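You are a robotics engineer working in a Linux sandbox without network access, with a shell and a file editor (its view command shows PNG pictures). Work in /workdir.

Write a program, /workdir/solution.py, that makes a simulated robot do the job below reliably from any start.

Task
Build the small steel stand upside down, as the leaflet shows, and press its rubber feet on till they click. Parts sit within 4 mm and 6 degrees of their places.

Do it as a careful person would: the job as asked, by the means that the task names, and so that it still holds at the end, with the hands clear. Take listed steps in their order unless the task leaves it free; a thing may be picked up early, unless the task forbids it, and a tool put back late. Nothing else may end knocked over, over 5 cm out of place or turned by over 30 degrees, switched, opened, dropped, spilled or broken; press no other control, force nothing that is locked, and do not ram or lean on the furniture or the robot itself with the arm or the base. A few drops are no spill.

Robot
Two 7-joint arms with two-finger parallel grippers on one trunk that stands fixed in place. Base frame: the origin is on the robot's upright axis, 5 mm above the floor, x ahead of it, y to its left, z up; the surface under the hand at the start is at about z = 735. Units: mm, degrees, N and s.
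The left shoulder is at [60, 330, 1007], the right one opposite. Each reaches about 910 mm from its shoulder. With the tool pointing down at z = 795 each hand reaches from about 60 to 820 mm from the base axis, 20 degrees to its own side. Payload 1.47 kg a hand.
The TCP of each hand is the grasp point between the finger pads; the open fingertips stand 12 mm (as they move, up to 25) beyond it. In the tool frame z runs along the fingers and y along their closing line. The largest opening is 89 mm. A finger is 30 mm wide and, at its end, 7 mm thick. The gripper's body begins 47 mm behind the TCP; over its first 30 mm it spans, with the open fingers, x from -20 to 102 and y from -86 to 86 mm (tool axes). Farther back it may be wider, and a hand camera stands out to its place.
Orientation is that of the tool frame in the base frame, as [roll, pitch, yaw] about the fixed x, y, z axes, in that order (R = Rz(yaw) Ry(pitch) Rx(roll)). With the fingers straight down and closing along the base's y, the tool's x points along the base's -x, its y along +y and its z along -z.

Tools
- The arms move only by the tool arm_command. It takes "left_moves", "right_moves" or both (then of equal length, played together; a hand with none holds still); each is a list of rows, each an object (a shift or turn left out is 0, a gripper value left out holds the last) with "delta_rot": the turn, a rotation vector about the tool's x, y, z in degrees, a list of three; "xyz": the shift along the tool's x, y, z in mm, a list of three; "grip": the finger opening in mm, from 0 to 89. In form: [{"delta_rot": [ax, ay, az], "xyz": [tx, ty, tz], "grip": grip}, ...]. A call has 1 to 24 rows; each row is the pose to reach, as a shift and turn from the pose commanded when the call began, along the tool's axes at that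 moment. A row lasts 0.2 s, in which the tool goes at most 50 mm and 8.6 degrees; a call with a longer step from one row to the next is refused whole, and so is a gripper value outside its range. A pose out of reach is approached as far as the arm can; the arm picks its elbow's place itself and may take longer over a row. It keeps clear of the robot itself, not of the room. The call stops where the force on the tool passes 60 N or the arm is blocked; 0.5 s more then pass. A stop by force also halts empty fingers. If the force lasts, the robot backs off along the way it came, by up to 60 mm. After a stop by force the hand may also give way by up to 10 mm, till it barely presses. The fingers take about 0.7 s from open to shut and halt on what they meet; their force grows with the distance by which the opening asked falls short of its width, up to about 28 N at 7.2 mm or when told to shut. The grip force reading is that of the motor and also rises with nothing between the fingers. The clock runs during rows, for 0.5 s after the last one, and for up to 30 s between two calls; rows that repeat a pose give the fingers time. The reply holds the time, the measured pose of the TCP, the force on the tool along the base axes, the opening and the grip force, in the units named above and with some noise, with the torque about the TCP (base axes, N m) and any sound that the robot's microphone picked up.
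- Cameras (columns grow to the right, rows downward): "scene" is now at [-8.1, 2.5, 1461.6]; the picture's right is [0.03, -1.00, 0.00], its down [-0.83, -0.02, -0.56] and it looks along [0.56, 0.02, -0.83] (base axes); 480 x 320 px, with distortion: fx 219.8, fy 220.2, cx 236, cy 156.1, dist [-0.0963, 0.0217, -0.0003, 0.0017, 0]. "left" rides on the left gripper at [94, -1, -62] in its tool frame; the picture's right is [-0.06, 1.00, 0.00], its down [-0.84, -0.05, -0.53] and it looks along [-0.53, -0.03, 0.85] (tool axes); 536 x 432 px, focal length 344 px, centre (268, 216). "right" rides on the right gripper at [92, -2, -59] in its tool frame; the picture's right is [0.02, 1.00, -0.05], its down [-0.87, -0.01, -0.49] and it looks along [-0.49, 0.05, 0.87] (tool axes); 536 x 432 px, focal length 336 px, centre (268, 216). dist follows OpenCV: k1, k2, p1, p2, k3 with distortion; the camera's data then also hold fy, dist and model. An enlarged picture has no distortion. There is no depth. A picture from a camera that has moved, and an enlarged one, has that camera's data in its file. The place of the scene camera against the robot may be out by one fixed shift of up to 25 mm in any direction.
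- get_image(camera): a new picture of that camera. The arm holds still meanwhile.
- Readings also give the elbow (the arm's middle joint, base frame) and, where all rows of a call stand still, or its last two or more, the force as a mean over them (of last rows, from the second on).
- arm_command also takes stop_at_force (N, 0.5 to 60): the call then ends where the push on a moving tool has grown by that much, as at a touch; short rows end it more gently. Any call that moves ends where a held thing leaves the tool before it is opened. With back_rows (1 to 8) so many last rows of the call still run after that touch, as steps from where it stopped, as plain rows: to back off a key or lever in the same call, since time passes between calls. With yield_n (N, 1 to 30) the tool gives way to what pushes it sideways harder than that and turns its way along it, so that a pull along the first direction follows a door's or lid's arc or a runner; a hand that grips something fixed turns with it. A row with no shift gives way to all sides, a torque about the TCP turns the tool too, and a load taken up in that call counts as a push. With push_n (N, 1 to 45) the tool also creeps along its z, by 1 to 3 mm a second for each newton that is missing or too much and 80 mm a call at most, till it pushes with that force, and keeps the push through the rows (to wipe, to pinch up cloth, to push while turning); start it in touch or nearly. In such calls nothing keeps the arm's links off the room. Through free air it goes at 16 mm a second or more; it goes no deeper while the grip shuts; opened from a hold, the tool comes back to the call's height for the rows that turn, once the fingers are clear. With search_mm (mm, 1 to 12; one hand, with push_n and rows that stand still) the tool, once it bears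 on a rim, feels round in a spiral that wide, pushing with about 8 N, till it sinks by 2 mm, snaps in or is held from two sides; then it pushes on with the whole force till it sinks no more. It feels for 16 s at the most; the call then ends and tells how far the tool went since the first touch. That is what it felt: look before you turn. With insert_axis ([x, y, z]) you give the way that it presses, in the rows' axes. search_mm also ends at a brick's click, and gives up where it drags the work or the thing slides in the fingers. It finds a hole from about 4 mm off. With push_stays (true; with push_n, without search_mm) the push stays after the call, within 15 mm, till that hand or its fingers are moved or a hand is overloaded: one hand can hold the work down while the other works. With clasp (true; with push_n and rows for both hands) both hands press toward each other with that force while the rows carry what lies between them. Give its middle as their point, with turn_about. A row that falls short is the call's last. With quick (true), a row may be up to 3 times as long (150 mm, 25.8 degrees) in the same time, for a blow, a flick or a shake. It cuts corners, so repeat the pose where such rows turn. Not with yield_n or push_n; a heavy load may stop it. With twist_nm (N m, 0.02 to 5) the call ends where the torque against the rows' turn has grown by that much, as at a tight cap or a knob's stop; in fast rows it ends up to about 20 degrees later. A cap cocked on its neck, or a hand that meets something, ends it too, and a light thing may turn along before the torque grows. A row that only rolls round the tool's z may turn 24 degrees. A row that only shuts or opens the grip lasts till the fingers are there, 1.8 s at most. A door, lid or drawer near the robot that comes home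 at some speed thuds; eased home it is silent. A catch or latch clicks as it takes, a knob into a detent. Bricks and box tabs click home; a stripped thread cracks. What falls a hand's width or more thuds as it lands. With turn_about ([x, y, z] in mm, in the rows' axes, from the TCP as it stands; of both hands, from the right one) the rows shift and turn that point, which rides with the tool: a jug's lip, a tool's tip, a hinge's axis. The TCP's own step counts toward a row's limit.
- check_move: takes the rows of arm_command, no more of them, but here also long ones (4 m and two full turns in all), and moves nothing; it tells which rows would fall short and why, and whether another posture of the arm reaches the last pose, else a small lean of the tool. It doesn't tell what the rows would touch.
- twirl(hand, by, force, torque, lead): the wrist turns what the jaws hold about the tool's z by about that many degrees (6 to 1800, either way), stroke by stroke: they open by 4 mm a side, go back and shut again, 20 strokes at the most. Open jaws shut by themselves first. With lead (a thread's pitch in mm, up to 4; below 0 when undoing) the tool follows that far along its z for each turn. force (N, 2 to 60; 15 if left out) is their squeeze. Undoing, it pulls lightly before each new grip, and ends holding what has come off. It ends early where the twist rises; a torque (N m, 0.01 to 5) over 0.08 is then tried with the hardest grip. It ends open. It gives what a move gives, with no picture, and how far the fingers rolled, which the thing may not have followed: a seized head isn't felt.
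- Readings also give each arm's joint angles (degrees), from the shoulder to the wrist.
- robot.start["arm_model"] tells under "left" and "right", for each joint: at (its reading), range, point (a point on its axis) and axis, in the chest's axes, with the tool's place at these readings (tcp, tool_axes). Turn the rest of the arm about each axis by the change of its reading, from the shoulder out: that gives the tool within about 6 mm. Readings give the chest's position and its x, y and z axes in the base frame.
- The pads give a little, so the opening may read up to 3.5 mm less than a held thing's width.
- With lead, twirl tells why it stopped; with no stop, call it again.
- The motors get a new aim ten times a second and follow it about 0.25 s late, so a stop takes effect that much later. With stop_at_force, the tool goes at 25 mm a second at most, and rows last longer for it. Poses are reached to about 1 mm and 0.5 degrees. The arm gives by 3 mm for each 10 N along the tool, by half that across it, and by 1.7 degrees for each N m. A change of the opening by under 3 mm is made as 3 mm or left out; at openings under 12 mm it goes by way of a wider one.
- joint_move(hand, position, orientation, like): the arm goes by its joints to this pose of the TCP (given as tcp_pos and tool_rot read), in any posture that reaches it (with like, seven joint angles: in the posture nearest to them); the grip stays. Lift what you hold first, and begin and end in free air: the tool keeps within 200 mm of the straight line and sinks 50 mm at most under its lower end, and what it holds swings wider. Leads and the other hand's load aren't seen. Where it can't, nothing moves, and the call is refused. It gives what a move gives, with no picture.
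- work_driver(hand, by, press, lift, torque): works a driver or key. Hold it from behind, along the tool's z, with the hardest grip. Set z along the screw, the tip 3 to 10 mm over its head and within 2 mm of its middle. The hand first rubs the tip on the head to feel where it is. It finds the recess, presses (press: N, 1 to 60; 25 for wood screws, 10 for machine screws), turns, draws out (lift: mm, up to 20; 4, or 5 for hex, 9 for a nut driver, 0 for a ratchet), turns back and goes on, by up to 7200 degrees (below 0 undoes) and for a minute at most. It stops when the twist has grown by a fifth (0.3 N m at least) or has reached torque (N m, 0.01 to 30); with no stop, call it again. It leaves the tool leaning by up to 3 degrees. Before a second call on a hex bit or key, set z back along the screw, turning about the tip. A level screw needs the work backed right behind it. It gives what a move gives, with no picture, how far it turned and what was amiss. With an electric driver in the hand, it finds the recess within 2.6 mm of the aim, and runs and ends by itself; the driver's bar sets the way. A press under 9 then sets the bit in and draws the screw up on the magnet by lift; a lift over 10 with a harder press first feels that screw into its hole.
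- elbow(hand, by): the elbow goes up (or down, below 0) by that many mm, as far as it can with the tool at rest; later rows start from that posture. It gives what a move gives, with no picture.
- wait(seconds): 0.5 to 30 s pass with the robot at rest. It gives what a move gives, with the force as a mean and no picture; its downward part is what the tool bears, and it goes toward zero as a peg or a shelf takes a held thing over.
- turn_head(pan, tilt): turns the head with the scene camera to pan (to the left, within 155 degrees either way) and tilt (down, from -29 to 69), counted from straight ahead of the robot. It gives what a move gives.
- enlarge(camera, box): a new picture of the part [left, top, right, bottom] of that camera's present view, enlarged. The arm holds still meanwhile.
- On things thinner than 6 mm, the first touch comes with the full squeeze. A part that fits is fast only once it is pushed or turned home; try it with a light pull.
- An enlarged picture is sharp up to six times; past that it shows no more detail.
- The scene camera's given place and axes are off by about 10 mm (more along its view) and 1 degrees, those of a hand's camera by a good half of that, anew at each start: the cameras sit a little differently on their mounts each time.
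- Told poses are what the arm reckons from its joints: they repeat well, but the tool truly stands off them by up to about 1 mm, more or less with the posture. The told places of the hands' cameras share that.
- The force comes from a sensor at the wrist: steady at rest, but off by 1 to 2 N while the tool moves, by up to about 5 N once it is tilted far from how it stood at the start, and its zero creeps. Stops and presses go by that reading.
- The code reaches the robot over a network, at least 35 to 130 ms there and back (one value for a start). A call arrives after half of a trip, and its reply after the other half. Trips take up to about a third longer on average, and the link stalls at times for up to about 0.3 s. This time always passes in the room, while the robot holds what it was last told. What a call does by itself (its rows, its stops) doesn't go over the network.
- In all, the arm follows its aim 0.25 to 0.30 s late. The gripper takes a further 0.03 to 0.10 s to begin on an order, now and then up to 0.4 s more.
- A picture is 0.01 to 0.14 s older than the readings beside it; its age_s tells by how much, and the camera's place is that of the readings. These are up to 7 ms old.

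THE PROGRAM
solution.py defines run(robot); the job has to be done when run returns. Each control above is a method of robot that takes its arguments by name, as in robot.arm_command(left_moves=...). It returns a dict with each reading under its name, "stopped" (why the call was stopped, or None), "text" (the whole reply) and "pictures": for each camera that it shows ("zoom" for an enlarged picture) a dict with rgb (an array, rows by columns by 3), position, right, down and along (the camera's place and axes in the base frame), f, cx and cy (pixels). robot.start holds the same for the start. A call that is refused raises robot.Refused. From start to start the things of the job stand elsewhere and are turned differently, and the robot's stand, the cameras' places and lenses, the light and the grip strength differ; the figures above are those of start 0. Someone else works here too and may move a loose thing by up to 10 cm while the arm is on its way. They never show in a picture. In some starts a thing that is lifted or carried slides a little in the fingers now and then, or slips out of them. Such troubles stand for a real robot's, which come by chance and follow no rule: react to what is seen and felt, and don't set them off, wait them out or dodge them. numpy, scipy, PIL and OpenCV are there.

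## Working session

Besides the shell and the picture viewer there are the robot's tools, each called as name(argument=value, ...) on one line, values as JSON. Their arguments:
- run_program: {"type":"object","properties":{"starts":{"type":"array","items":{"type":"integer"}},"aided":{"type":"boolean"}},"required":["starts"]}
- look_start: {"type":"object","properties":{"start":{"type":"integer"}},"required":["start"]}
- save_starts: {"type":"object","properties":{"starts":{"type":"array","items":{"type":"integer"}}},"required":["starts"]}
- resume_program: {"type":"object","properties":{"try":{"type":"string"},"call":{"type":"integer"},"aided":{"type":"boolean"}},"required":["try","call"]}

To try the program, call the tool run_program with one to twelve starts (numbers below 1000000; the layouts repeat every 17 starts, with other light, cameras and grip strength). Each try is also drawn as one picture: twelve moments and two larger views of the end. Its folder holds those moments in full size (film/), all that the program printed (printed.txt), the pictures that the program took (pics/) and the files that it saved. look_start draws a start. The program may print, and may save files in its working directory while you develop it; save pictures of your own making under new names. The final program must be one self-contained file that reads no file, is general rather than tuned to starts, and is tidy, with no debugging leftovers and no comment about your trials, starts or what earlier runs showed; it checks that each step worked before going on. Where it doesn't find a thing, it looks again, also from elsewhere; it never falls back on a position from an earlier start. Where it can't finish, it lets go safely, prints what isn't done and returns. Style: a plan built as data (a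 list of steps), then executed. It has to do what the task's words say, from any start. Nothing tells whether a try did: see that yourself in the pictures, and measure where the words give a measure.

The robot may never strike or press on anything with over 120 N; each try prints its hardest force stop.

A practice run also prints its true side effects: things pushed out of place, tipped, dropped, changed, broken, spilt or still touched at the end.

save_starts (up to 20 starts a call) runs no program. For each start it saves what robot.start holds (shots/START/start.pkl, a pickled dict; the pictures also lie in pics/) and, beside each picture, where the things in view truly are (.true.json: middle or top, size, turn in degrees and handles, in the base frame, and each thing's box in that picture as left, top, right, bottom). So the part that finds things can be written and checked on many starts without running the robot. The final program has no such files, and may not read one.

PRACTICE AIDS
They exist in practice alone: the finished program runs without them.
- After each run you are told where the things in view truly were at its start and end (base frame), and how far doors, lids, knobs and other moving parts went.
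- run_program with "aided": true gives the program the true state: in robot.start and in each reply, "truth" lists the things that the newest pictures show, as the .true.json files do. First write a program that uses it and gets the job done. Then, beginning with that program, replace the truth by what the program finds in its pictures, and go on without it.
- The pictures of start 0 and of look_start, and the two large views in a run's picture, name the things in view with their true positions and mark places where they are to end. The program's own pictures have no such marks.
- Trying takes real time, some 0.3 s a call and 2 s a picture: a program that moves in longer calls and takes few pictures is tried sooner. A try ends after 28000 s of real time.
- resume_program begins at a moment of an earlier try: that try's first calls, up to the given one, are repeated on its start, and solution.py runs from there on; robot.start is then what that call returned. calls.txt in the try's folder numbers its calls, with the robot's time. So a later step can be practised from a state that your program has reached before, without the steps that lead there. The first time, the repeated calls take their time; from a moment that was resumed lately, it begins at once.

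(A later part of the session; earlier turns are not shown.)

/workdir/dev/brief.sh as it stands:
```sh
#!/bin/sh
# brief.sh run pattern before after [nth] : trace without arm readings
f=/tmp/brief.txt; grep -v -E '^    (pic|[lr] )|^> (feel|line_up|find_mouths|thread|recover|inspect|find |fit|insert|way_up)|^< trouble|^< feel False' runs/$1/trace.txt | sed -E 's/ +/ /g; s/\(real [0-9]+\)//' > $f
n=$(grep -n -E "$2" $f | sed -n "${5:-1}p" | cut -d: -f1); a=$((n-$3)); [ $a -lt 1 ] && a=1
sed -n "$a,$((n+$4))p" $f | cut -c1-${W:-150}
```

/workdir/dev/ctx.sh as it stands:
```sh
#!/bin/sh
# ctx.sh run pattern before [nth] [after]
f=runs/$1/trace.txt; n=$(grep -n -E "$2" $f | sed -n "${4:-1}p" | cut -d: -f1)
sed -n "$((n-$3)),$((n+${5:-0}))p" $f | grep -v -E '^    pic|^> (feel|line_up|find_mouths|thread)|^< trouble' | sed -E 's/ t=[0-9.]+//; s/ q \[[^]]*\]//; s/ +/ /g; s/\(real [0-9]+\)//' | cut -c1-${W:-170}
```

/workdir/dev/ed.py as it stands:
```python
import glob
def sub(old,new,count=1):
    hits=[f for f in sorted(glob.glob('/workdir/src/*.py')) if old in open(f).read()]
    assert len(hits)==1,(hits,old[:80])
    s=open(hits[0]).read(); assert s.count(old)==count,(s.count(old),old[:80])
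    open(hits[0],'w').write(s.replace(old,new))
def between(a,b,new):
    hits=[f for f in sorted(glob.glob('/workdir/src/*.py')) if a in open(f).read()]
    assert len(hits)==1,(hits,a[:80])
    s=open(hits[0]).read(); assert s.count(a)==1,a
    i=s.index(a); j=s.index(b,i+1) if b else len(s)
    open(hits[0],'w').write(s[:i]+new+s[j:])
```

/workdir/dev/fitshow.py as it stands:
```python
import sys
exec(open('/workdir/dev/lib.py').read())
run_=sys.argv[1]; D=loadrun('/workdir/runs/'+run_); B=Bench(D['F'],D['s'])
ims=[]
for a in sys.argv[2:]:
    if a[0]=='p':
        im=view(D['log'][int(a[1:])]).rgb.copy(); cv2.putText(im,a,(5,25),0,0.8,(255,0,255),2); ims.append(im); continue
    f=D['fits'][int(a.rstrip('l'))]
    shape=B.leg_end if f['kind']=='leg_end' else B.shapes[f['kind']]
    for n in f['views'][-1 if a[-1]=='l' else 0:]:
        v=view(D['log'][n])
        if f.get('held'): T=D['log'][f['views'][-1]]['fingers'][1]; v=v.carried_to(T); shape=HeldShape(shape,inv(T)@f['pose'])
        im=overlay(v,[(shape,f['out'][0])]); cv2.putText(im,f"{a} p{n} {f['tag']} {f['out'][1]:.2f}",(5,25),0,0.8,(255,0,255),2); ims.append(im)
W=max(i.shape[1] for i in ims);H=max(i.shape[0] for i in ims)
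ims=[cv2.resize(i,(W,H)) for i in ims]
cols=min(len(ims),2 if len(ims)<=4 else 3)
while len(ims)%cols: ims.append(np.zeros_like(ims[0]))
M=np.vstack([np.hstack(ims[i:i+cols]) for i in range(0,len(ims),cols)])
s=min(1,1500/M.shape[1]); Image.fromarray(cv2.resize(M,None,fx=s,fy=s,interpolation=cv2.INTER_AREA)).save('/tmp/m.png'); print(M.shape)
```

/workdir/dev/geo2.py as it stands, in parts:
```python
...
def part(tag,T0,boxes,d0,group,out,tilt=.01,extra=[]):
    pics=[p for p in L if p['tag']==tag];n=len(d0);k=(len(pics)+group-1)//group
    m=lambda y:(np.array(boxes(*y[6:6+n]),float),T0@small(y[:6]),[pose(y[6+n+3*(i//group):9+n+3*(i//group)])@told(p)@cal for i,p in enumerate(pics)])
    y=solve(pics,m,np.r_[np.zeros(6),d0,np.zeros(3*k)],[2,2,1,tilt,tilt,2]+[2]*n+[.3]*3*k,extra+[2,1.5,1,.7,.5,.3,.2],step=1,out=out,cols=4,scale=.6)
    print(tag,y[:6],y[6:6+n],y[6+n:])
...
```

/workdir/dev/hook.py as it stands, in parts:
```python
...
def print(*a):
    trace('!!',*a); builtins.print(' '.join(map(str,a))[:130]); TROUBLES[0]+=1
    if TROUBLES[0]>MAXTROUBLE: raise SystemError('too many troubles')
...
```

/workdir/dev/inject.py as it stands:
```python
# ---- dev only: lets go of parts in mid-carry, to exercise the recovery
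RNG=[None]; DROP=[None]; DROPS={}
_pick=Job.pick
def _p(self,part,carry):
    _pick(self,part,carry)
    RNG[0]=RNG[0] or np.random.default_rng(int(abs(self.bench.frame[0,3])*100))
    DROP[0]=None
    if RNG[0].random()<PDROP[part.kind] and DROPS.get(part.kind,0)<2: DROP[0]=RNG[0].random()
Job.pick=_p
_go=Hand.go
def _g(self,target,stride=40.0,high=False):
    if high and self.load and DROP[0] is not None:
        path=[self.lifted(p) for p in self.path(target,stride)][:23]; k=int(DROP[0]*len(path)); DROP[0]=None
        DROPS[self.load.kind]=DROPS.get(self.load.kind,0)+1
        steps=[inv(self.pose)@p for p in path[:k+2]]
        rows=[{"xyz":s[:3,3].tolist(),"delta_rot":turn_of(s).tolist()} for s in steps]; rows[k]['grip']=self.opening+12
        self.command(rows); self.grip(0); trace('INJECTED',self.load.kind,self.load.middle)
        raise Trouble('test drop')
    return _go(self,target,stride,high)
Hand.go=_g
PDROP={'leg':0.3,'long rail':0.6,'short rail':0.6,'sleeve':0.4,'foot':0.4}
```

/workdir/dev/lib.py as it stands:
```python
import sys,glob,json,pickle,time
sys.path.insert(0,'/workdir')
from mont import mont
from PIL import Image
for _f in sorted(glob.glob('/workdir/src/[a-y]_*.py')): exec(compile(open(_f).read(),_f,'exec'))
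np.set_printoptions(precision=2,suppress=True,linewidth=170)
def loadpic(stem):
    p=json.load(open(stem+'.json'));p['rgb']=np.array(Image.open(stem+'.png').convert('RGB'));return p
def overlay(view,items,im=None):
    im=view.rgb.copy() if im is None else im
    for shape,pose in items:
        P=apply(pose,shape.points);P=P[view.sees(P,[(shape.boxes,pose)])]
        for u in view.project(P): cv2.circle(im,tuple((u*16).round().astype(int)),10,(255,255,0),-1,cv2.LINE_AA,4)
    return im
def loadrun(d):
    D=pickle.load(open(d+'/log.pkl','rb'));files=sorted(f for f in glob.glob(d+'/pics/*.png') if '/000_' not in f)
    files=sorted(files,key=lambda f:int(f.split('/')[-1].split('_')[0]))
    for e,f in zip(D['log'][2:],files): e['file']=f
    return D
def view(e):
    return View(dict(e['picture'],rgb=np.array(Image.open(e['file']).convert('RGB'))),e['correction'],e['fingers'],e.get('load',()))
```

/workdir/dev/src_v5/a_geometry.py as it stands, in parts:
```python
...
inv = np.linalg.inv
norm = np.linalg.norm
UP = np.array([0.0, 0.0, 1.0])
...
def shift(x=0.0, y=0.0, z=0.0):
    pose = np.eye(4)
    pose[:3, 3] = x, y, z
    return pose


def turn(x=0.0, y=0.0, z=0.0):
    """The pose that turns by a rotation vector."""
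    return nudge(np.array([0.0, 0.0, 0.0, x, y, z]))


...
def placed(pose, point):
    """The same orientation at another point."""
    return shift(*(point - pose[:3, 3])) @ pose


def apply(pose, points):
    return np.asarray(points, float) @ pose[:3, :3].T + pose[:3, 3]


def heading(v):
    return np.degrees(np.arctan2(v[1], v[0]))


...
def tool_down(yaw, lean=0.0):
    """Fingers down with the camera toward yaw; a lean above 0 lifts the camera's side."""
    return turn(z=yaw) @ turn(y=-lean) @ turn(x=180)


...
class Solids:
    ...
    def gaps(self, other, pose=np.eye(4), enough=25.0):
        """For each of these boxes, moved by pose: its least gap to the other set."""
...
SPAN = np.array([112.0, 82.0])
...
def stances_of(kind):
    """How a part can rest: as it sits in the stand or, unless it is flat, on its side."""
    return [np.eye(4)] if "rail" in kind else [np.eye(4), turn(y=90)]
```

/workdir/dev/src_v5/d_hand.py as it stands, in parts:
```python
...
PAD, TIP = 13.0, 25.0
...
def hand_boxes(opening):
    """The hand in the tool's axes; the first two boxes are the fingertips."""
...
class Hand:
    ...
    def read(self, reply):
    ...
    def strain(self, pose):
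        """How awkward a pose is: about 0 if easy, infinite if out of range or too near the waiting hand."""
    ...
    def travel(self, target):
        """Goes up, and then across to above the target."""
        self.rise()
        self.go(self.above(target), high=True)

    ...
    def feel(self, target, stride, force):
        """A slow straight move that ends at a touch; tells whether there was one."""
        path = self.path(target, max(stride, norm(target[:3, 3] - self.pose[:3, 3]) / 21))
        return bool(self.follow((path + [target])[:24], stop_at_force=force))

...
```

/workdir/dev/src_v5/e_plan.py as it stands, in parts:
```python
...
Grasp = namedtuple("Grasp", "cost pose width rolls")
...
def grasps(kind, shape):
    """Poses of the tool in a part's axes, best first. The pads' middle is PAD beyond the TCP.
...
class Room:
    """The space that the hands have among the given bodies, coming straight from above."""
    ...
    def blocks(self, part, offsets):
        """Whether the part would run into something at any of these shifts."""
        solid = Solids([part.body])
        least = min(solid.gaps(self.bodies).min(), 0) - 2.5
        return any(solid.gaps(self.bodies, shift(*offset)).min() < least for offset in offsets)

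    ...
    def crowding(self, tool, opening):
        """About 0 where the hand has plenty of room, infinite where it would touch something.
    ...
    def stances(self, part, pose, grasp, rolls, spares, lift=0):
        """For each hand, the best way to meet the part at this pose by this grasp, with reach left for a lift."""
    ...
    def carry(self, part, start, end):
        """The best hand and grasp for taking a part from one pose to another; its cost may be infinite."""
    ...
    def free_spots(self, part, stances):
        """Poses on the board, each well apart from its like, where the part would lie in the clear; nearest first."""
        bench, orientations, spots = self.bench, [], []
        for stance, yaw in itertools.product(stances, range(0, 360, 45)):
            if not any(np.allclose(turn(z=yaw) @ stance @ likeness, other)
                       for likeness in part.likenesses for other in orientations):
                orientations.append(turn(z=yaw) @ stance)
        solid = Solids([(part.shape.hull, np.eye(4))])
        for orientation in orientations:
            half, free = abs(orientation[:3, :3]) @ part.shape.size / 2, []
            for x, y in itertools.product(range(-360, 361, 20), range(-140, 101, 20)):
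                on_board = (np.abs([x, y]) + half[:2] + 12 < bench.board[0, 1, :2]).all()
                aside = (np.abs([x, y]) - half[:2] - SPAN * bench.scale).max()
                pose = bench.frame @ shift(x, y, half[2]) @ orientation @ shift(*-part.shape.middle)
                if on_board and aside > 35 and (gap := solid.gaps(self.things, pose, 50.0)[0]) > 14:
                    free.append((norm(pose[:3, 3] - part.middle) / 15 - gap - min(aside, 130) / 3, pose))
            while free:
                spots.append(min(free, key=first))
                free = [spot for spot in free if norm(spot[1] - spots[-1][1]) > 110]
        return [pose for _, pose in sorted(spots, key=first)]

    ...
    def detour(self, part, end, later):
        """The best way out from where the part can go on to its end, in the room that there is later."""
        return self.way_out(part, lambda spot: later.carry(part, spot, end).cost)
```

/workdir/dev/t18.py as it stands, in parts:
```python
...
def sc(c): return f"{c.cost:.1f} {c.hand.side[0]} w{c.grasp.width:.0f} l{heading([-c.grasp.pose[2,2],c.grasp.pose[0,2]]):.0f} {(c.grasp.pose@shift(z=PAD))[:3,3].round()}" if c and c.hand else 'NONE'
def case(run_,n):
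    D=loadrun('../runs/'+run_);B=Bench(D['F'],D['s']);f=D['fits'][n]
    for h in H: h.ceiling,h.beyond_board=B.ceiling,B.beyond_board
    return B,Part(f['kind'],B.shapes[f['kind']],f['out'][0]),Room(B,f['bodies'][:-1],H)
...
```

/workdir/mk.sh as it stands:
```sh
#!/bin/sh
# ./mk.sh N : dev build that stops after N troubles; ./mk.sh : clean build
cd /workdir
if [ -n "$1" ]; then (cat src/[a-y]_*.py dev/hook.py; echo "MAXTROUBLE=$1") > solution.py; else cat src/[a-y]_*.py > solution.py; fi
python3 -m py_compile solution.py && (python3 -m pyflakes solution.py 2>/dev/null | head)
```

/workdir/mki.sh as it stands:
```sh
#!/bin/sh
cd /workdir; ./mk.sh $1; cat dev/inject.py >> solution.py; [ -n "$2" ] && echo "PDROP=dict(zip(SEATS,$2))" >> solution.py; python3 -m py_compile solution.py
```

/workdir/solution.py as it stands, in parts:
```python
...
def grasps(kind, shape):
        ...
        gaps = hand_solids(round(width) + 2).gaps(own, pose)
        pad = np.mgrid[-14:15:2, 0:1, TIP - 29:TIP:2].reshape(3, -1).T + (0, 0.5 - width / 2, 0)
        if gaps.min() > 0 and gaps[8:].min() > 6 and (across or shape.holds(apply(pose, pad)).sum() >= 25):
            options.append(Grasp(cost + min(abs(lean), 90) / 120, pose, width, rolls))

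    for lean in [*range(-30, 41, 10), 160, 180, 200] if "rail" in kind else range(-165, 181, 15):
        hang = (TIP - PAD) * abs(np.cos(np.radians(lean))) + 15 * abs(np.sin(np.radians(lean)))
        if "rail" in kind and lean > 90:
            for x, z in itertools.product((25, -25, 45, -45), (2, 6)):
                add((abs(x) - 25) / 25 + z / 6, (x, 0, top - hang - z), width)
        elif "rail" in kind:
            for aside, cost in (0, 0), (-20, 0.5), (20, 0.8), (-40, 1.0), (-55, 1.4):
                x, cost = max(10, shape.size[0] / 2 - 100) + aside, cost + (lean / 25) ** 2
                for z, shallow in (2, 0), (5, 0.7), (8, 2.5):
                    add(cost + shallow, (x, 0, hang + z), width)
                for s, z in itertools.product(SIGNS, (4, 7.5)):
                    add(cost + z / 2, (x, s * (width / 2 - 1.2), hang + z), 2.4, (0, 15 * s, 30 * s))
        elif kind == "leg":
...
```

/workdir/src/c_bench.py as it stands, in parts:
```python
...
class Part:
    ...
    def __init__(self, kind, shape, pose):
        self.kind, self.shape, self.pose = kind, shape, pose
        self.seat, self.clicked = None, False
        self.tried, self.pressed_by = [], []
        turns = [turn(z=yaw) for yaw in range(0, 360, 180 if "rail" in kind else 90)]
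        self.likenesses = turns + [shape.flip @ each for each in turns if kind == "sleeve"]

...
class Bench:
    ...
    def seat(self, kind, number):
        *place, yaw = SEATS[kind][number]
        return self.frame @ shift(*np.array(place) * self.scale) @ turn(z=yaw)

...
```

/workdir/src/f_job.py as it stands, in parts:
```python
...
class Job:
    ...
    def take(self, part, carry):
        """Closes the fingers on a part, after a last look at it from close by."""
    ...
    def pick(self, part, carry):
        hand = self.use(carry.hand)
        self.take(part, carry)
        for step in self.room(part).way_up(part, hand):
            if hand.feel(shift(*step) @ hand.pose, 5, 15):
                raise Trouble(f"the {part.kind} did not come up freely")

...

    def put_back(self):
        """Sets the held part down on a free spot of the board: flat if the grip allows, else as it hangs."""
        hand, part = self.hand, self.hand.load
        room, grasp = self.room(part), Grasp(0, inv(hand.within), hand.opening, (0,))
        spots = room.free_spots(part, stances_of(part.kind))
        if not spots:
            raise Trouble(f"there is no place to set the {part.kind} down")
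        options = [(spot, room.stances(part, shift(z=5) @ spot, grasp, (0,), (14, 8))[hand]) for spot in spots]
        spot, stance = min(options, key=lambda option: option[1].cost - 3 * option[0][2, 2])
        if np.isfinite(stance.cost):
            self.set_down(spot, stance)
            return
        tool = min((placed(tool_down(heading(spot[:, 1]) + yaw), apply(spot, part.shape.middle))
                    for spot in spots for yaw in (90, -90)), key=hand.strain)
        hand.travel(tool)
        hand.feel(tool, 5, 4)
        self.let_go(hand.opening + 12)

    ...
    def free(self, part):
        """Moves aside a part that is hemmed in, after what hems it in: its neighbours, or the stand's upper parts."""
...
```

run_program(starts=[112,113])

```text
start 112: the program ran to its end; ended at 1323 s after 781 calls; force stops 0; side effects: none; picture: runs/032_start112/film.png
truly, at the start (base frame, mm): stand leg middle [582.0, 287.0, 828.0], turned 94.0 degrees; square sleeve middle [622.0, 330.0, 763.0], turned 49.0 degrees; stand leg middle [627.0, -341.0, 828.0], turned 4.0 degrees; square sleeve middle [484.0, -200.0, 763.0], turned 131.0 degrees; stand leg middle [707.0, -335.0, 828.0], turned 94.0 degrees; square sleeve middle [393.0, -231.0, 763.0], turned 35.0 degrees; stand leg middle [662.0, 293.0, 828.0], turned 94.0 degrees; square sleeve middle [712.0, 291.0, 763.0], turned 43.0 degrees; long rail middle [715.0, -25.0, 750.0], turned -72.0 degrees; long rail middle [545.0, 199.0, 750.0], turned 177.0 degrees; short rail middle [685.0, -424.0, 750.0], turned -154.0 degrees; short rail middle [748.0, -180.0, 750.0], turned -173.0 degrees; rubber foot middle [510.0, 319.0, 753.0], turned 47.0 degrees; rubber foot middle [408.0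, -312.0, 753.0], turned -64.0 degrees; rubber foot middle [545.0, -250.0, 753.0], turned -130.0 degrees; rubber foot middle [586.0, 369.0, 753.0], turned 101.0 degrees
truly, at the end (base frame, mm): stand leg middle [465.0, 76.0, 831.0], turned 4.0 degrees; square sleeve middle [622.0, 330.0, 763.0], turned 49.0 degrees; stand leg middle [482.0, -148.0, 831.0], turned 4.0 degrees; square sleeve middle [417.0, -197.0, 763.0], turned 132.0 degrees; stand leg middle [645.0, -136.0, 831.0], turned 94.0 degrees; square sleeve middle [393.0, -231.0, 763.0], turned 35.0 degrees; stand leg middle [629.0, 87.0, 831.0], turned 94.0 degrees; square sleeve middle [712.0, 291.0, 763.0], turned 43.0 degrees; long rail middle [474.0, -37.0, 861.0], turned 95.0 degrees; long rail middle [637.0, -25.0, 861.0], turned -86.0 degrees; short rail middle [564.0, -142.0, 864.0], turned -176.0 degrees; short rail middle [547.0, 82.0, 864.0], turned -176.0 degrees; rubber foot middle [510.0, 319.0, 753.0], turned 47.0 degrees; rubber foot middle [408.0, -312.0, 753.0], turned -64.0 degrees; rubber foot middle [545.0, -250.0, 753.0], turned -130.0 degrees; rubber foot middle [586.0, 369.0, 753.0], turned 101.0 degrees
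make room for the stand: the sleeve was no longer there
fit long rail 1: the other hand can't take the long rail
fit long rail 2: the long rail was not where it seemed to be
The stand is built and its feet are pressed on.

start 113: the program ran to its end; ended at 1163 s after 720 calls; force stops 0; side effects: none; picture: runs/032_start113/film.png
truly, at the start (base frame, mm): stand leg middle [545.0, 217.0, 824.0], turned 88.0 degrees; square sleeve middle [382.0, 288.0, 762.0], turned 166.0 degrees; stand leg middle [519.0, -389.0, 824.0], turned 88.0 degrees; square sleeve middle [655.0, -294.0, 762.0], turned 33.0 degrees; stand leg middle [596.0, -393.0, 824.0], turned 2.0 degrees; square sleeve middle [597.0, -231.0, 762.0], turned 72.0 degrees; stand leg middle [622.0, 213.0, 824.0], turned 88.0 degrees; square sleeve middle [327.0, 144.0, 762.0], turned -68.0 degrees; long rail middle [506.0, 100.0, 749.0], turned -178.0 degrees; long rail middle [500.0, 170.0, 749.0], turned 176.0 degrees; short rail middle [637.0, -462.0, 749.0], turned -7.0 degrees; short rail middle [464.0, -329.0, 749.0], turned 167.0 degrees; rubber foot middle [492.0, 285.0, 752.0], turned -92.0 degrees; rubber foot middle [304.0, -508.0, 746.0], turned -43.0 degrees; rubber foot middle [455.0, -522.0, 740.0], turned 85.0 degrees; rubber foot middle [376.0, 351.0, 740.0], turned 173.0 degrees
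truly, at the end (base frame, mm): stand leg middle [410.0, 27.0, 827.0], turned -3.0 degrees; square sleeve middle [382.0, 288.0, 762.0], turned 166.0 degrees; stand leg middle [401.0, -189.0, 827.0], turned 88.0 degrees; square sleeve middle [655.0, -294.0, 762.0], turned 33.0 degrees; stand leg middle [558.0, -196.0, 827.0], turned -2.0 degrees; square sleeve middle [434.0, -343.0, 762.0], turned 178.0 degrees; stand leg middle [568.0, 20.0, 827.0], turned -2.0 degrees; square sleeve middle [327.0, 144.0, 762.0], turned -68.0 degrees; long rail middle [564.0, -88.0, 856.0], turned -92.0 degrees; long rail middle [406.0, -80.0, 856.0], turned 88.0 degrees; short rail middle [479.0, -192.0, 858.0], turned -2.0 degrees; short rail middle [489.0, 23.0, 858.0], turned 178.0 degrees; rubber foot middle [492.0, 285.0, 752.0], turned -92.0 degrees; rubber foot middle [304.0, -508.0, 746.0], turned -43.0 degrees; rubber foot middle [455.0, -522.0, 740.0], turned 85.0 degrees; rubber foot middle [376.0, 351.0, 740.0], turned 173.0 degrees
The stand is built and its feet are pressed on.
```

```bash
cd /workdir && dev/brief.sh 032_start112 "!! .*other hand" 8 8;  echo; dev/brief.sh 032_start112 "!! .*seemed to be" 5 6
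```

```text
 FIT 56 inspect long rail sup 0.77 d [ 0. -0.09 -0.04] [-0.13 0.13 -0. ] pics [107, 108, 109]
< inspect [ 516.01 -333.35 750. ] [ 516. -333.3 756.9] z[-0. -0. -1.] yaw -40.6
> pick long rail cost 1.3 right w32 lean 160 [-29. 0. -17.] open 52/46 
> take long rail cost 1.3 right w32 lean 160 [-29. 0. -17.] open 52/46 
 FIT 57 take long rail sup 0.88 d [ 0.74 -0.26 0.04] [ 0.01 0.01 -0.05] pics [110]
< way_up [array([ 0., 0., 35.])]
> hand_over 
 FIT 58 hand_over long rail sup 0.93 d [ 0.02 -0.35 1.93] [-0.03 -0.14 -0.22] pics [111, 112]
!! fit long rail 1: the other hand can't take the long rail
< feel True [-1.53 0.49 50.11] [-0.16 0.27 -0.12]
 FIT 59 inspect long rail sup 0.76 d [-0.13 -0.67 -0.06] [ 0.06 0. -0.05] pics [114, 115, 116]
 FIT 60 inspect long rail sup 0.52 d [ 0.57 -0.04 -2.24] [-0.85 -3.51 0.71] pics [114, 115, 116]
< inspect [544.58 200.05 749.31] [544.6 200.1 742.4] z[ 0. -0. 1.] yaw -2.7
> pick long rail cost 2.5 left w32 lean 0 [28. 0. 27.] open 40/46 
> take long rail cost 2.5 left w32 lean 0 [28. 0. 27.] open 40/46 
 FIT 61 take long rail sup 0.86 d [ 0.39 -0.72 0.41] [-0. -0. 0.01] pics [121]
< way_up [array([ 0., 0., 35.])]

< thread long rail True
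 FIT 68 insert long rail sup 0.36 d [-1.49 0.11 -0.87] [-0.5 -0.65 -0.2 ] pics [125]
< insert long rail 0 off [-1.49 0.11 -0.87] tilt 0.8
 FIT 69 inspect long rail sup 0.25 d [-2.65 -4.47 -2.25] [-2.5 1.89 0.22] pics [127, 128, 129]
> forget long rail [ 542.58 -345.02 764.39] 
!! fit long rail 2: the long rail was not where it seemed to be
< find long rail plain_fits [ 544. -343. 761.]t1
< find sleeve plain_fits [ 391. -231. 759.]t1 [622. 331. 764.]t0 [712. 293. 763.]t1 [ 416. -198. 763.]t0
 FIT 72 inspect long rail sup 0.56 d [ 1.57 -1.3 -0.87] [ 2.21 2.38 -0. ] pics [134, 135, 136]
 FIT 73 inspect long rail sup 0.79 d [ -1.46 1.32 -10.05] [-0.34 -0.84 -0.04] pics [134, 135, 136]
 FIT 74 inspect long rail sup 0.79 d [-0. -0. -0.01] [ 0. 0.01 -0. ] pics [134, 135, 136]
< inspect [ 544.19 -343.35 750.04] [ 544.2 -343.4 756.9] z[-0. 0. -1.] yaw 49.7
```

```bash
cd /workdir && W=200 dev/ctx.sh 032_start112 "!! .*other hand" 5 1 14; cd dev; cat > t30.py <<'E'
from t18 import *
D=loadrun('../runs/032_start112');f=D['fits'][58]
B,p,R=case('032_start112',58);tool=f['axes']@shift(z=-PAD)
R=Room(B,f['bodies'][:-1]+[(hand_boxes(31.5),tool)],[H[0]])
print(R.blocks(p,np.outer((8,16,24,32),UP)),len(R.free_spots(p,[np.eye(4)])))
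for s in R.free_spots(p,[np.eye(4)]): print(s[:3,3],heading(s[:,0]),sc(R.carry(p,p.pose,s)))
print(sc(R.carry(p,p.pose,B.seat('long rail',0))))
E
python3 t30.py
```

```text
 r #428 [ 519.2 -17.1 1140.1] tilt [70. -0.3] yaw 90.0 d461 ey-319 F [-0.1 -0.7 -1.4] o 32.0 
 FIT 58 hand_over long rail sup 0.93 d [ 0.02 -0.35 1.93] [-0.03 -0.14 -0.22] pics [111, 112]
!! fit long rail 1: the other hand can't take the long rail
> recover 
 r #430 [ 519.5 -17.3 1140. ] tilt [70. -0.4] yaw 89.9 d461 ey-319 F [-0.1 -0.7 -1.6] o 32.0 
 r #431 [ 519.5 -17.3 1140. ] tilt [70. -0.3] yaw 90.0 d461 ey-319 F [-0.1 -0.8 -1.5] o 32.0 
< feel False [0. 0. 0.] [-0. 0.03 0.09]
 r #432 [ 548.3 -247.7 1081.9] tilt [18.8 -0.2] yaw 60.3 d515 ey-328 F [ 0.1 -0.3 -1.8] o 32.0 
 r #433 [ 557.5 -329.5 1044.3] tilt [0. 0.] yaw 49.2 d508 ey-328 F [ 0.4 -0.5 -1.8] o 32.0 
 r #434 [ 555.9 -330.1 799.5] tilt [-0.2 0.3] yaw 49.2 d423 ey-318 F [ 0.6 -0.7 -1.5] o 32.0 ['stopped in row 19 (right hand): the force on the tool changed by as much as was asked; the']
< feel True [-1.53 0.49 50.11] [-0.16 0.27 -0.12]
 r #435 [ 556.8 -329.5 799.9] tilt [ 0.2 -0.1] yaw 49.2 d422 ey-319 F [ 0.3 -0.5 0.5] o 43.5 
 r #436 [ 556.4 -329.9 844.8] tilt [ 0.1 -0.2] yaw 49.2 d428 ey-321 F [ 0. -0.5 0.6] o 43.5 
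 r #437 [ 557. -330. 985.5] tilt [0.1 0.1] yaw 49.2 d478 ey-327 F [ 0.2 -0.5 0.9] o 43.5 
> fit ('long rail', 1) 
False 2
[ 557.43 -330.59  742.49] 49.318453065171084 NONE
[ 517.54 -333.61  742.49] -40.68154693482891 NONE
2.7 l w32 l20 [28.  0. 18.]
```

```bash
cd /workdir/dev; cat > t31.py <<'E'
from t18 import *
import os
for run_ in sorted(r for r in os.listdir('../runs') if r[:3] in('027','028','029')):
    D=loadrun('../runs/'+run_);out=[]
    ns=[n for n,f in enumerate(D['fits']) if f.get('tag')=='pick' and f['kind']=='long rail']
    for n in ns[-2:]:
        B,p,R=case(run_,n);t=time.time();S=R.free_spots(p,[np.eye(4)]);t=time.time()-t;g=grasps(p.kind,p.shape)[0]
        c=[R.stances(p,shift(z=5)@s,g,(0,),(14,8)) for s in S]
        out.append(f"{len(S)}:"+'/'.join(str(sum(np.isfinite(x[h].cost) for x in c)) for h in H))
    print(run_[-3:],*out,f'{t:.1f}s',end=' | ',flush=True)
E
python3 t31.py; cd ..; cat > /tmp/e.py <<'E'
exec(open('/workdir/dev/ed.py').read())
sub('''itertools.product(stances, range(0, 360, 45)):''','''itertools.product(stances, range(0, 360, 30 if "rail" in part.kind else 45)):''')
between('''                on_board = (np.abs([x, y])''','''            while free:''','''                overhang = np.abs([x, y]) + half[:2] + 12 - bench.board[0, 1, :2]
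                on_board = (overhang < np.clip(half[:2] - 70, 0, (30, 60 if y < 0 else 10))).all()
                aside = (np.abs([x, y]) - half[:2] - SPAN * bench.scale).max()
                pose = bench.frame @ shift(x, y, half[2]) @ orientation @ shift(*-part.shape.middle)
                if on_board and aside > 30 and (gap := solid.gaps(self.things, pose, 50.0)[0]) > 12:
                    free.append((norm(pose[:3, 3] - part.middle) / 15 - gap - min(aside, 130) / 3, pose))
''')
E
python3 /tmp/e.py; cd dev; echo; echo; python3 t31.py; python3 t30.py
```

```text
t86 2:1/2 4:3/4 0.1s | t88 1:0/1 4:3/1 0.1s | t89 3:1/3 5:3/3 0.1s | t92 5:4/4 5:4/4 0.1s | t93 5:3/3 5:3/3 0.1s | t95 3:1/3 7:3/4 0.1s | 100 3:1/3 4:2/2 0.1s | 101 1:1/1 3:3/3 0.1s | t85 2:2/2 2:2/2 0.1s | t94 5:3/2 5:3/2 0.1s | t97 5:2/4 7:3/5 0.1s | t99 4:0/1 3:1/1 0.1s | t87 5:2/4 5:3/5 0.1s | t90 3:3/3 5:5/5 0.1s | t91 0:0/0 4:4/3 0.1s | t96 5:3/5 6:4/5 0.1s | t98 3:3/2 6:5/3 0.1s | t99 5:2/5 5:1/2 0.1s | 

t86 5:1/4 8:5/8 0.1s | t88 6:1/5 11:6/4 0.1s | t89 6:2/6 13:9/7 0.1s | t92 10:6/6 14:8/6 0.1s | t93 8:5/3 9:6/4 0.1s | t95 7:2/5 13:8/6 0.2s | 100 6:0/4 10:6/4 0.1s | 101 1:1/1 7:6/5 0.1s | t85 6:4/6 6:4/6 0.1s | t94 10:6/3 10:7/4 0.1s | t97 5:2/4 9:4/6 0.1s | t99 5:0/1 4:1/2 0.2s | t87 6:2/5 10:6/8 0.1s | t90 4:4/4 9:9/8 0.2s | t91 1:1/1 7:7/6 0.1s | t96 7:3/5 10:7/8 0.1s | t98 5:5/3 12:11/7 0.1s | t99 8:2/6 10:3/5 0.1s | False 8
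[ 499.11 -355.05  742.49] 34.318453065171084 NONE
[429.47 301.57 742.49] -25.68154693482892 2.0 l w32 l-10 [-12.   0.  16.]
[ 542.01 -391.93  742.49] 4.318453065171083 NONE
[ 477.66 -336.62  742.49] -85.6815469348289 NONE
[ 594.3  -287.69  742.49] 34.318453065171084 NONE
[ 558.94 -350.54  742.49] 64.3184530651711 NONE
[ 516.04 -313.66  742.49] -55.68154693482891 NONE
[413.67 -20.54 742.49] -85.6815469348289 2.0 l w32 l0 [-12.   0.  14.]
2.7 l w32 l20 [28.  0. 18.]
```

```bash
cd /workdir; cat > /tmp/e.py <<'E'
exec(open('/workdir/dev/ed.py').read())
between('''    def put_back(self):''','''        options = [(spot, room.stances''','''    def put_back(self):
        """Sets the held part down on a free spot, or else where it lay: flat if the grip allows, else as it hangs."""
        def straight_down(spot):
            middle, across = apply(spot, part.shape.middle), heading(spot[:, 1])
            return min((placed(tool_down(across + yaw), middle) for yaw in (90, -90)), key=hand.strain)

        hand, part = self.hand, self.hand.load
        room, grasp = self.room(part), Grasp(0, inv(hand.within), hand.opening, (0,))
        spots = [spot for spot in room.free_spots(part, stances_of(part.kind))
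                 if np.isfinite(hand.strain(straight_down(spot)))] or [part.taken_from]
''')
between('''        tool = min((placed(tool_down(heading(spot''','''        hand.travel(tool)
        hand.feel(tool, 5, 4)''','''        tool = min(map(straight_down, spots), key=hand.strain)
''')
sub('''        self.take(part, carry)
        for step in''','''        self.take(part, carry)
        part.taken_from = part.pose
        for step in''')
sub('''        self.seat, self.clicked = None, False
''','''        self.seat, self.taken_from, self.clicked = None, pose, False
''')
E
python3 /tmp/e.py; ./mki.sh 22 "(0.25,0.6,0.6,0.3,0.3)"
```

```text
(no output)
```

run_program(starts=[114,115,116,117])

```text
start 114: the program ran to its end; ended at 2123 s after 1290 calls; force stops 0; side effects: st sleeve2 was dropped, not set down; st leg2 was dropped, not set down; st long1 was dropped, not set down; st sleeve1 was dropped, not set down; picture: runs/033_start114/film.png
truly, at the start (base frame, mm): stand leg middle [575.0, 271.0, 830.0], turned 93.0 degrees; square sleeve middle [357.0, 305.0, 769.0], turned -177.0 degrees; stand leg middle [604.0, -328.0, 830.0], turned 93.0 degrees; square sleeve middle [389.0, -296.0, 769.0], turned -138.0 degrees; stand leg middle [680.0, -325.0, 830.0], turned 93.0 degrees; square sleeve middle [725.0, -261.0, 769.0], turned 94.0 degrees; stand leg middle [623.0, 278.0, 830.0], turned -79.0 degrees; square sleeve middle [387.0, 362.0, 769.0], turned -135.0 degrees; long rail middle [545.0, 145.0, 756.0], turned -173.0 degrees; long rail middle [542.0, 209.0, 756.0], turned 180.0 degrees; short rail middle [613.0, -215.0, 756.0], turned 7.0 degrees; short rail middle [600.0, -479.0, 744.0], turned -168.0 degrees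; rubber foot middle [483.0, 305.0, 759.0], turned 100.0 degrees; rubber foot middle [488.0, -336.0, 759.0], turned -151.0 degrees; rubber foot middle [471.0, -225.0, 759.0], turned 8.0 degrees; rubber foot middle [615.0, 340.0, 759.0], turned -82.0 degrees
truly, at the end (base frame, mm): square sleeve middle [460.0, 73.0, 880.0], turned -177.0 degrees; square sleeve middle [469.0, -140.0, 880.0], turned -87.0 degrees; square sleeve middle [626.0, -133.0, 880.0], turned -177.0 degrees; square sleeve middle [615.0, 80.0, 880.0], turned 3.0 degrees; long rail middle [464.0, -35.0, 861.0], turned 93.0 degrees; long rail middle [620.0, -26.0, 861.0], turned -87.0 degrees; short rail middle [537.0, 76.0, 864.0], turned 3.0 degrees; short rail middle [547.0, -137.0, 864.0], turned -177.0 degrees; rubber foot middle [459.0, 73.0, 910.0], turned 3.0 degrees; rubber foot middle [469.0, -141.0, 910.0], turned 3.0 degrees; rubber foot middle [625.0, -133.0, 910.0], turned 93.0 degrees; rubber foot middle [615.0, 80.0, 910.0], turned -177.0 degrees; oil can middle [474.0, 576.0, 830.0], turned -136.0 degrees
fit leg 2: test drop
fit leg 4: the leg was no longer there
fit leg 4: test drop
fit long rail 2: test drop
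fit short rail 1: test drop
fit short rail 1: test drop
fit sleeve 1: test drop
fit sleeve 1: test drop
fit foot 1: test drop
The stand is built and its feet are pressed on.

start 115: the program ran to its end; ended at 1885 s after 1151 calls; force stops 0; side effects: st short1 was dropped, not set down; st long0 was dropped, not set down; st sleeve1 was dropped, not set down; picture: runs/033_start115/film.png
truly, at the start (base frame, mm): stand leg middle [528.0, 229.0, 826.0], turned 89.0 degrees; square sleeve middle [656.0, 29.0, 763.0], turned -176.0 degrees; stand leg middle [513.0, -389.0, 826.0], turned 89.0 degrees; square sleeve middle [421.0, -439.0, 763.0], turned 54.0 degrees; stand leg middle [591.0, -391.0, 826.0], turned 89.0 degrees; square sleeve middle [504.0, -519.0, 751.0], turned -111.0 degrees; stand leg middle [606.0, 227.0, 826.0], turned 89.0 degrees; square sleeve middle [652.0, 274.0, 763.0], turned 33.0 degrees; long rail middle [472.0, 114.0, 749.0], turned 176.0 degrees; long rail middle [480.0, 170.0, 749.0], turned -2.0 degrees; short rail middle [452.0, -253.0, 749.0], turned 174.0 degrees; short rail middle [472.0, -317.0, 749.0], turned 170.0 degrees; rubber foot middle [329.0, 67.0, 752.0], turned -162.0 degrees; rubber foot middle [644.0, -191.0, 752.0], turned -166.0 degrees; rubber foot middle [303.0, -334.0, 752.0], turned -97.0 degrees; rubber foot middle [422.0, 356.0, 748.0], turned -131.0 degrees
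truly, at the end (base frame, mm): stand leg middle [393.0, 33.0, 829.0], turned -1.0 degrees; square sleeve middle [554.0, 30.0, 877.0], turned 89.0 degrees; stand leg middle [388.0, -187.0, 829.0], turned 88.0 degrees; square sleeve middle [389.0, -187.0, 877.0], turned -2.0 degrees; stand leg middle [549.0, -190.0, 829.0], turned 88.0 degrees; square sleeve middle [549.0, -190.0, 877.0], turned -92.0 degrees; stand leg middle [554.0, 30.0, 829.0], turned -1.0 degrees; square sleeve middle [393.0, 33.0, 877.0], turned 89.0 degrees; long rail middle [551.0, -81.0, 858.0], turned -91.0 degrees; long rail middle [391.0, -77.0, 858.0], turned -91.0 degrees; short rail middle [473.0, 31.0, 861.0], turned 179.0 degrees; short rail middle [468.0, -189.0, 861.0], turned 179.0 degrees; rubber foot middle [393.0, 33.0, 909.0], turned 88.0 degrees; rubber foot middle [549.0, -190.0, 909.0], turned -92.0 degrees; rubber foot middle [388.0, -187.0, 909.0], turned -2.0 degrees; rubber foot middle [554.0, 30.0, 909.0], turned -1.0 degrees
fit long rail 1: test drop
fit long rail 1: the long rail slipped out of the fingers
fit long rail 1: test drop
fit short rail 2: test drop
fit short rail 2: test drop
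fit sleeve 1: test drop
fit sleeve 4: the sleeve was no longer there
The stand is built and its feet are pressed on.

start 116: the simulator could not run this start; take another

start 117: the program ran to its end; ended at 1443 s after 827 calls; force stops 0; side effects: st leg0 was dropped, not set down; st short1 was dropped, not set down; picture: runs/033_start117/film.png
truly, at the start (base frame, mm): stand leg middle [620.0, 281.0, 831.0], turned 90.0 degrees; square sleeve middle [680.0, 428.0, 753.0], turned -177.0 degrees; stand leg middle [623.0, -303.0, 831.0], turned 90.0 degrees; square sleeve middle [582.0, -451.0, 760.0], turned -80.0 degrees; stand leg middle [698.0, -303.0, 831.0], turned 89.0 degrees; square sleeve middle [500.0, -295.0, 771.0], turned -73.0 degrees; stand leg middle [694.0, 281.0, 831.0], turned 90.0 degrees; square sleeve middle [453.0, 72.0, 771.0], turned 179.0 degrees; long rail middle [585.0, 150.0, 759.0], turned -178.0 degrees; long rail middle [582.0, 230.0, 759.0], turned 173.0 degrees; short rail middle [579.0, -175.0, 759.0], turned -170.0 degrees; short rail middle [732.0, -145.0, 759.0], turned -77.0 degrees; rubber foot middle [734.0, 75.0, 762.0], turned 116.0 degrees; rubber foot middle [392.0, -150.0, 758.0], turned 61.0 degrees; rubber foot middle [434.0, -112.0, 762.0], turned 84.0 degrees; rubber foot middle [398.0, 252.0, 762.0], turned 152.0 degrees
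truly, at the end (base frame, mm): stand leg middle [499.0, 92.0, 834.0], turned 0.0 degrees; stand leg middle [500.0, -115.0, 834.0], turned 90.0 degrees; square sleeve middle [582.0, -451.0, 760.0], turned -80.0 degrees; stand leg middle [653.0, -115.0, 834.0], turned 90.0 degrees; square sleeve middle [500.0, -295.0, 771.0], turned -73.0 degrees; stand leg middle [652.0, 93.0, 834.0], turned 90.0 degrees; square sleeve middle [453.0, 72.0, 771.0], turned 179.0 degrees; long rail middle [651.0, -11.0, 862.0], turned 90.0 degrees; long rail middle [500.0, -11.0, 862.0], turned 90.0 degrees; short rail middle [577.0, -115.0, 865.0], turned 180.0 degrees; short rail middle [747.0, 102.0, 753.0], turned 95.0 degrees; rubber foot middle [532.0, 328.0, 762.0], turned -179.0 degrees; rubber foot middle [391.0, -150.0, 758.0], turned 61.0 degrees; rubber foot middle [434.0, -112.0, 762.0], turned 84.0 degrees; rubber foot middle [398.0, 252.0, 762.0], turned 152.0 degrees
fit leg 1: test drop
fit leg 4: test drop
fit short rail 2: test drop
fit short rail 2: test drop
fit short rail 2: there is no way to grasp the short rail
fit short rail 2: there is no way to grasp the short rail
fit short rail 2: there is no way to grasp the short rail
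fit short rail 2: there is no way to grasp the short rail
fit short rail 2: there is no way to grasp the short rail
fit short rail 2: there is no way to grasp the short rail
fit short rail 2: there is no way to grasp the short rail
fit short rail 2: there is no way to grasp the short rail
fit short rail 2: there is no way to grasp the short rail
fit short rail 2: there is no way to grasp the short rail
Not done: fit short rail 2; fit sleeve 1; fit sleeve 2; fit sleeve 3; fit sleeve 4; fit foot 1; fit foot 2; fit foot 3; fit foot 4
```

```bash
cd /workdir && dev/brief.sh 033_start117 "!! .*no way" 8 1; n=$(grep -E "FIT.*inspect short" runs/033_start117/trace.txt | tail -1 | awk '{print $2}'); python3 dev/fitshow.py 033_start117 $n; grep "< find_frame" runs/033_start117/trace.txt
```

```text
!! fit short rail 2: test drop
> forget short rail [661.34 16.2 995.69] 
< find short rail plain_fits [747. 102. 761.]t9
 FIT 93 inspect short rail sup 0.34 d [-1.27 0.17 2.19] [-1.51 -5.35 -1.67] pics [180, 181, 182]
 FIT 94 inspect short rail sup 0.82 d [ 1.27 0.3 -10.19] [-3.52 20.37 -0.59] pics [180, 181, 182]
 FIT 95 inspect short rail sup 0.82 d [ 0. -0. -0.01] [0. 0. 0.] pics [180, 181, 182]
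< inspect [747. 102.2 752.74] [749.6 102.4 758.6] z[-0.4 -0.04 -0.92] yaw -85.2
> free 
!! fit short rail 2: there is no way to grasp the short rail
 FIT 96 inspect short rail sup 0.84 d [0.01 0.06 0.04] [0. 0.05 0.01] pics [184, 185, 186]
(864, 1072, 3)
< find_frame [575.5 -11.4 752.6] z[0. 0. 1.] yaw -89.3 s 0.9253 [-1.16 -1.54  0.24][-0.34 -0.17 -0.35] [ 3.21 -1.52 -0.16][ 0.44 -0.19  0.08]
```

View /tmp/m.png

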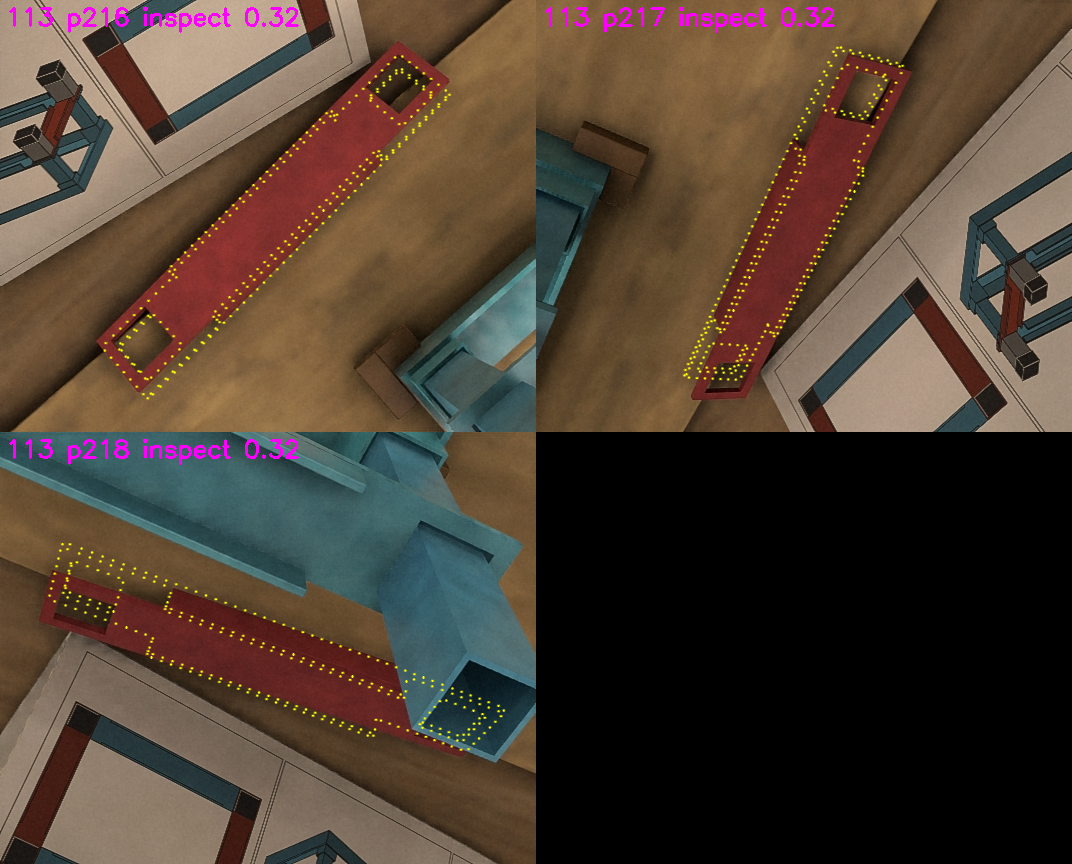

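```bash
cd /workdir; cat > /tmp/e.py <<'E'
exec(open('/workdir/dev/ed.py').read())
sub('''(x, 0, top - hang - z), width)''','''(x, 0, top - hang - z), width, (0, 10, -10, 20, -20))''')
E
python3 /tmp/e.py; cd dev; cat > t32.py <<'E'
from t18 import *
B,p,R=case('033_start117',96);S=B.seat(p.kind,0);t=time.time();d=R.detour(p,S,R);print(p.middle,d[0],sc(d[1]),time.time()-t)
if d[1].hand: print((p.pose@d[1].pick.likeness@d[1].pick.tool)[:3,2])
for g in grasps(p.kind,p.shape):
    if g.pose[2,2]>0 and g.cost<1.1:
        for roll in 0,10,20,-10,-20:
            tool=p.pose@g.pose@ shift(z=TIP) @ turn(x=-roll) @ shift(z=-TIP)
            print(roll,tool[:3,2],round(H[0].strain(tool),1),round(R.crowding(tool,38),1),end=' | ')
        print()
E
python3 t32.py
```

```text
[747.   102.26 752.77] inf NONE 0.39087724685668945
0 [-0.35 -0.37 -0.86] inf inf | 10 [-0.19 -0.36 -0.92] inf 0.8 | 20 [-0.02 -0.33 -0.95] inf inf | -10 [-0.5  -0.38 -0.78] inf inf | -20 [-0.64 -0.38 -0.67] inf inf | 
0 [-0.35 -0.37 -0.86] inf inf | 10 [-0.19 -0.36 -0.92] inf 0.8 | 20 [-0.02 -0.33 -0.95] 1.0 inf | -10 [-0.5  -0.38 -0.78] inf inf | -20 [-0.64 -0.38 -0.67] inf inf | 
0 [-0.4  -0.04 -0.91] inf inf | 10 [-0.24 -0.02 -0.97] inf 0.9 | 20 [-0.07 -0.01 -1.  ] inf inf | -10 [-0.56 -0.05 -0.83] inf inf | -20 [-0.69 -0.06 -0.72] inf inf | 
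0 [-0.4  -0.04 -0.91] inf inf | 10 [-0.24 -0.02 -0.97] inf 0.8 | 20 [-0.07 -0.01 -1.  ] inf inf | -10 [-0.56 -0.05 -0.83] inf inf | -20 [-0.69 -0.06 -0.72] inf inf | 
0 [-0.41  0.31 -0.86] inf inf | 10 [-0.24  0.32 -0.92] inf 0.9 | 20 [-0.07  0.32 -0.95] inf inf | -10 [-0.56  0.29 -0.78] inf inf | -20 [-0.69  0.26 -0.67] inf inf | 
0 [-0.41  0.31 -0.86] inf inf | 10 [-0.24  0.32 -0.92] inf 0.8 | 20 [-0.07  0.32 -0.95] inf inf | -10 [-0.56  0.29 -0.78] inf inf | -20 [-0.69  0.26 -0.67] inf inf | 
```

```bash
cd /workdir; cat > /tmp/e.py <<'E'
exec(open('/workdir/dev/ed.py').read())
sub('''(25, -25, 45, -45), (2, 6)):''','''(25, -25, 45, -45), (2, 5, 8.5)):''')
E
python3 /tmp/e.py; cd dev; python3 t32.py | head -2
```

```text
[747.   102.26 752.77] inf NONE 0.41379880905151367
0 [-0.35 -0.37 -0.86] inf inf | 10 [-0.19 -0.36 -0.92] inf 0.8 | 20 [-0.02 -0.33 -0.95] inf inf | -10 [-0.5  -0.38 -0.78] inf inf | -20 [-0.64 -0.38 -0.67] inf inf | 
```

```bash
cd /workdir; cat > /tmp/e.py <<'E'
exec(open('/workdir/dev/ed.py').read())
sub('''(25, -25, 45, -45), (2, 5, 8.5)):''','''(25, -25, 45, -45), (2, 6)):''')
E
python3 /tmp/e.py; ./mk.sh 25
```

```text
(no output)
```

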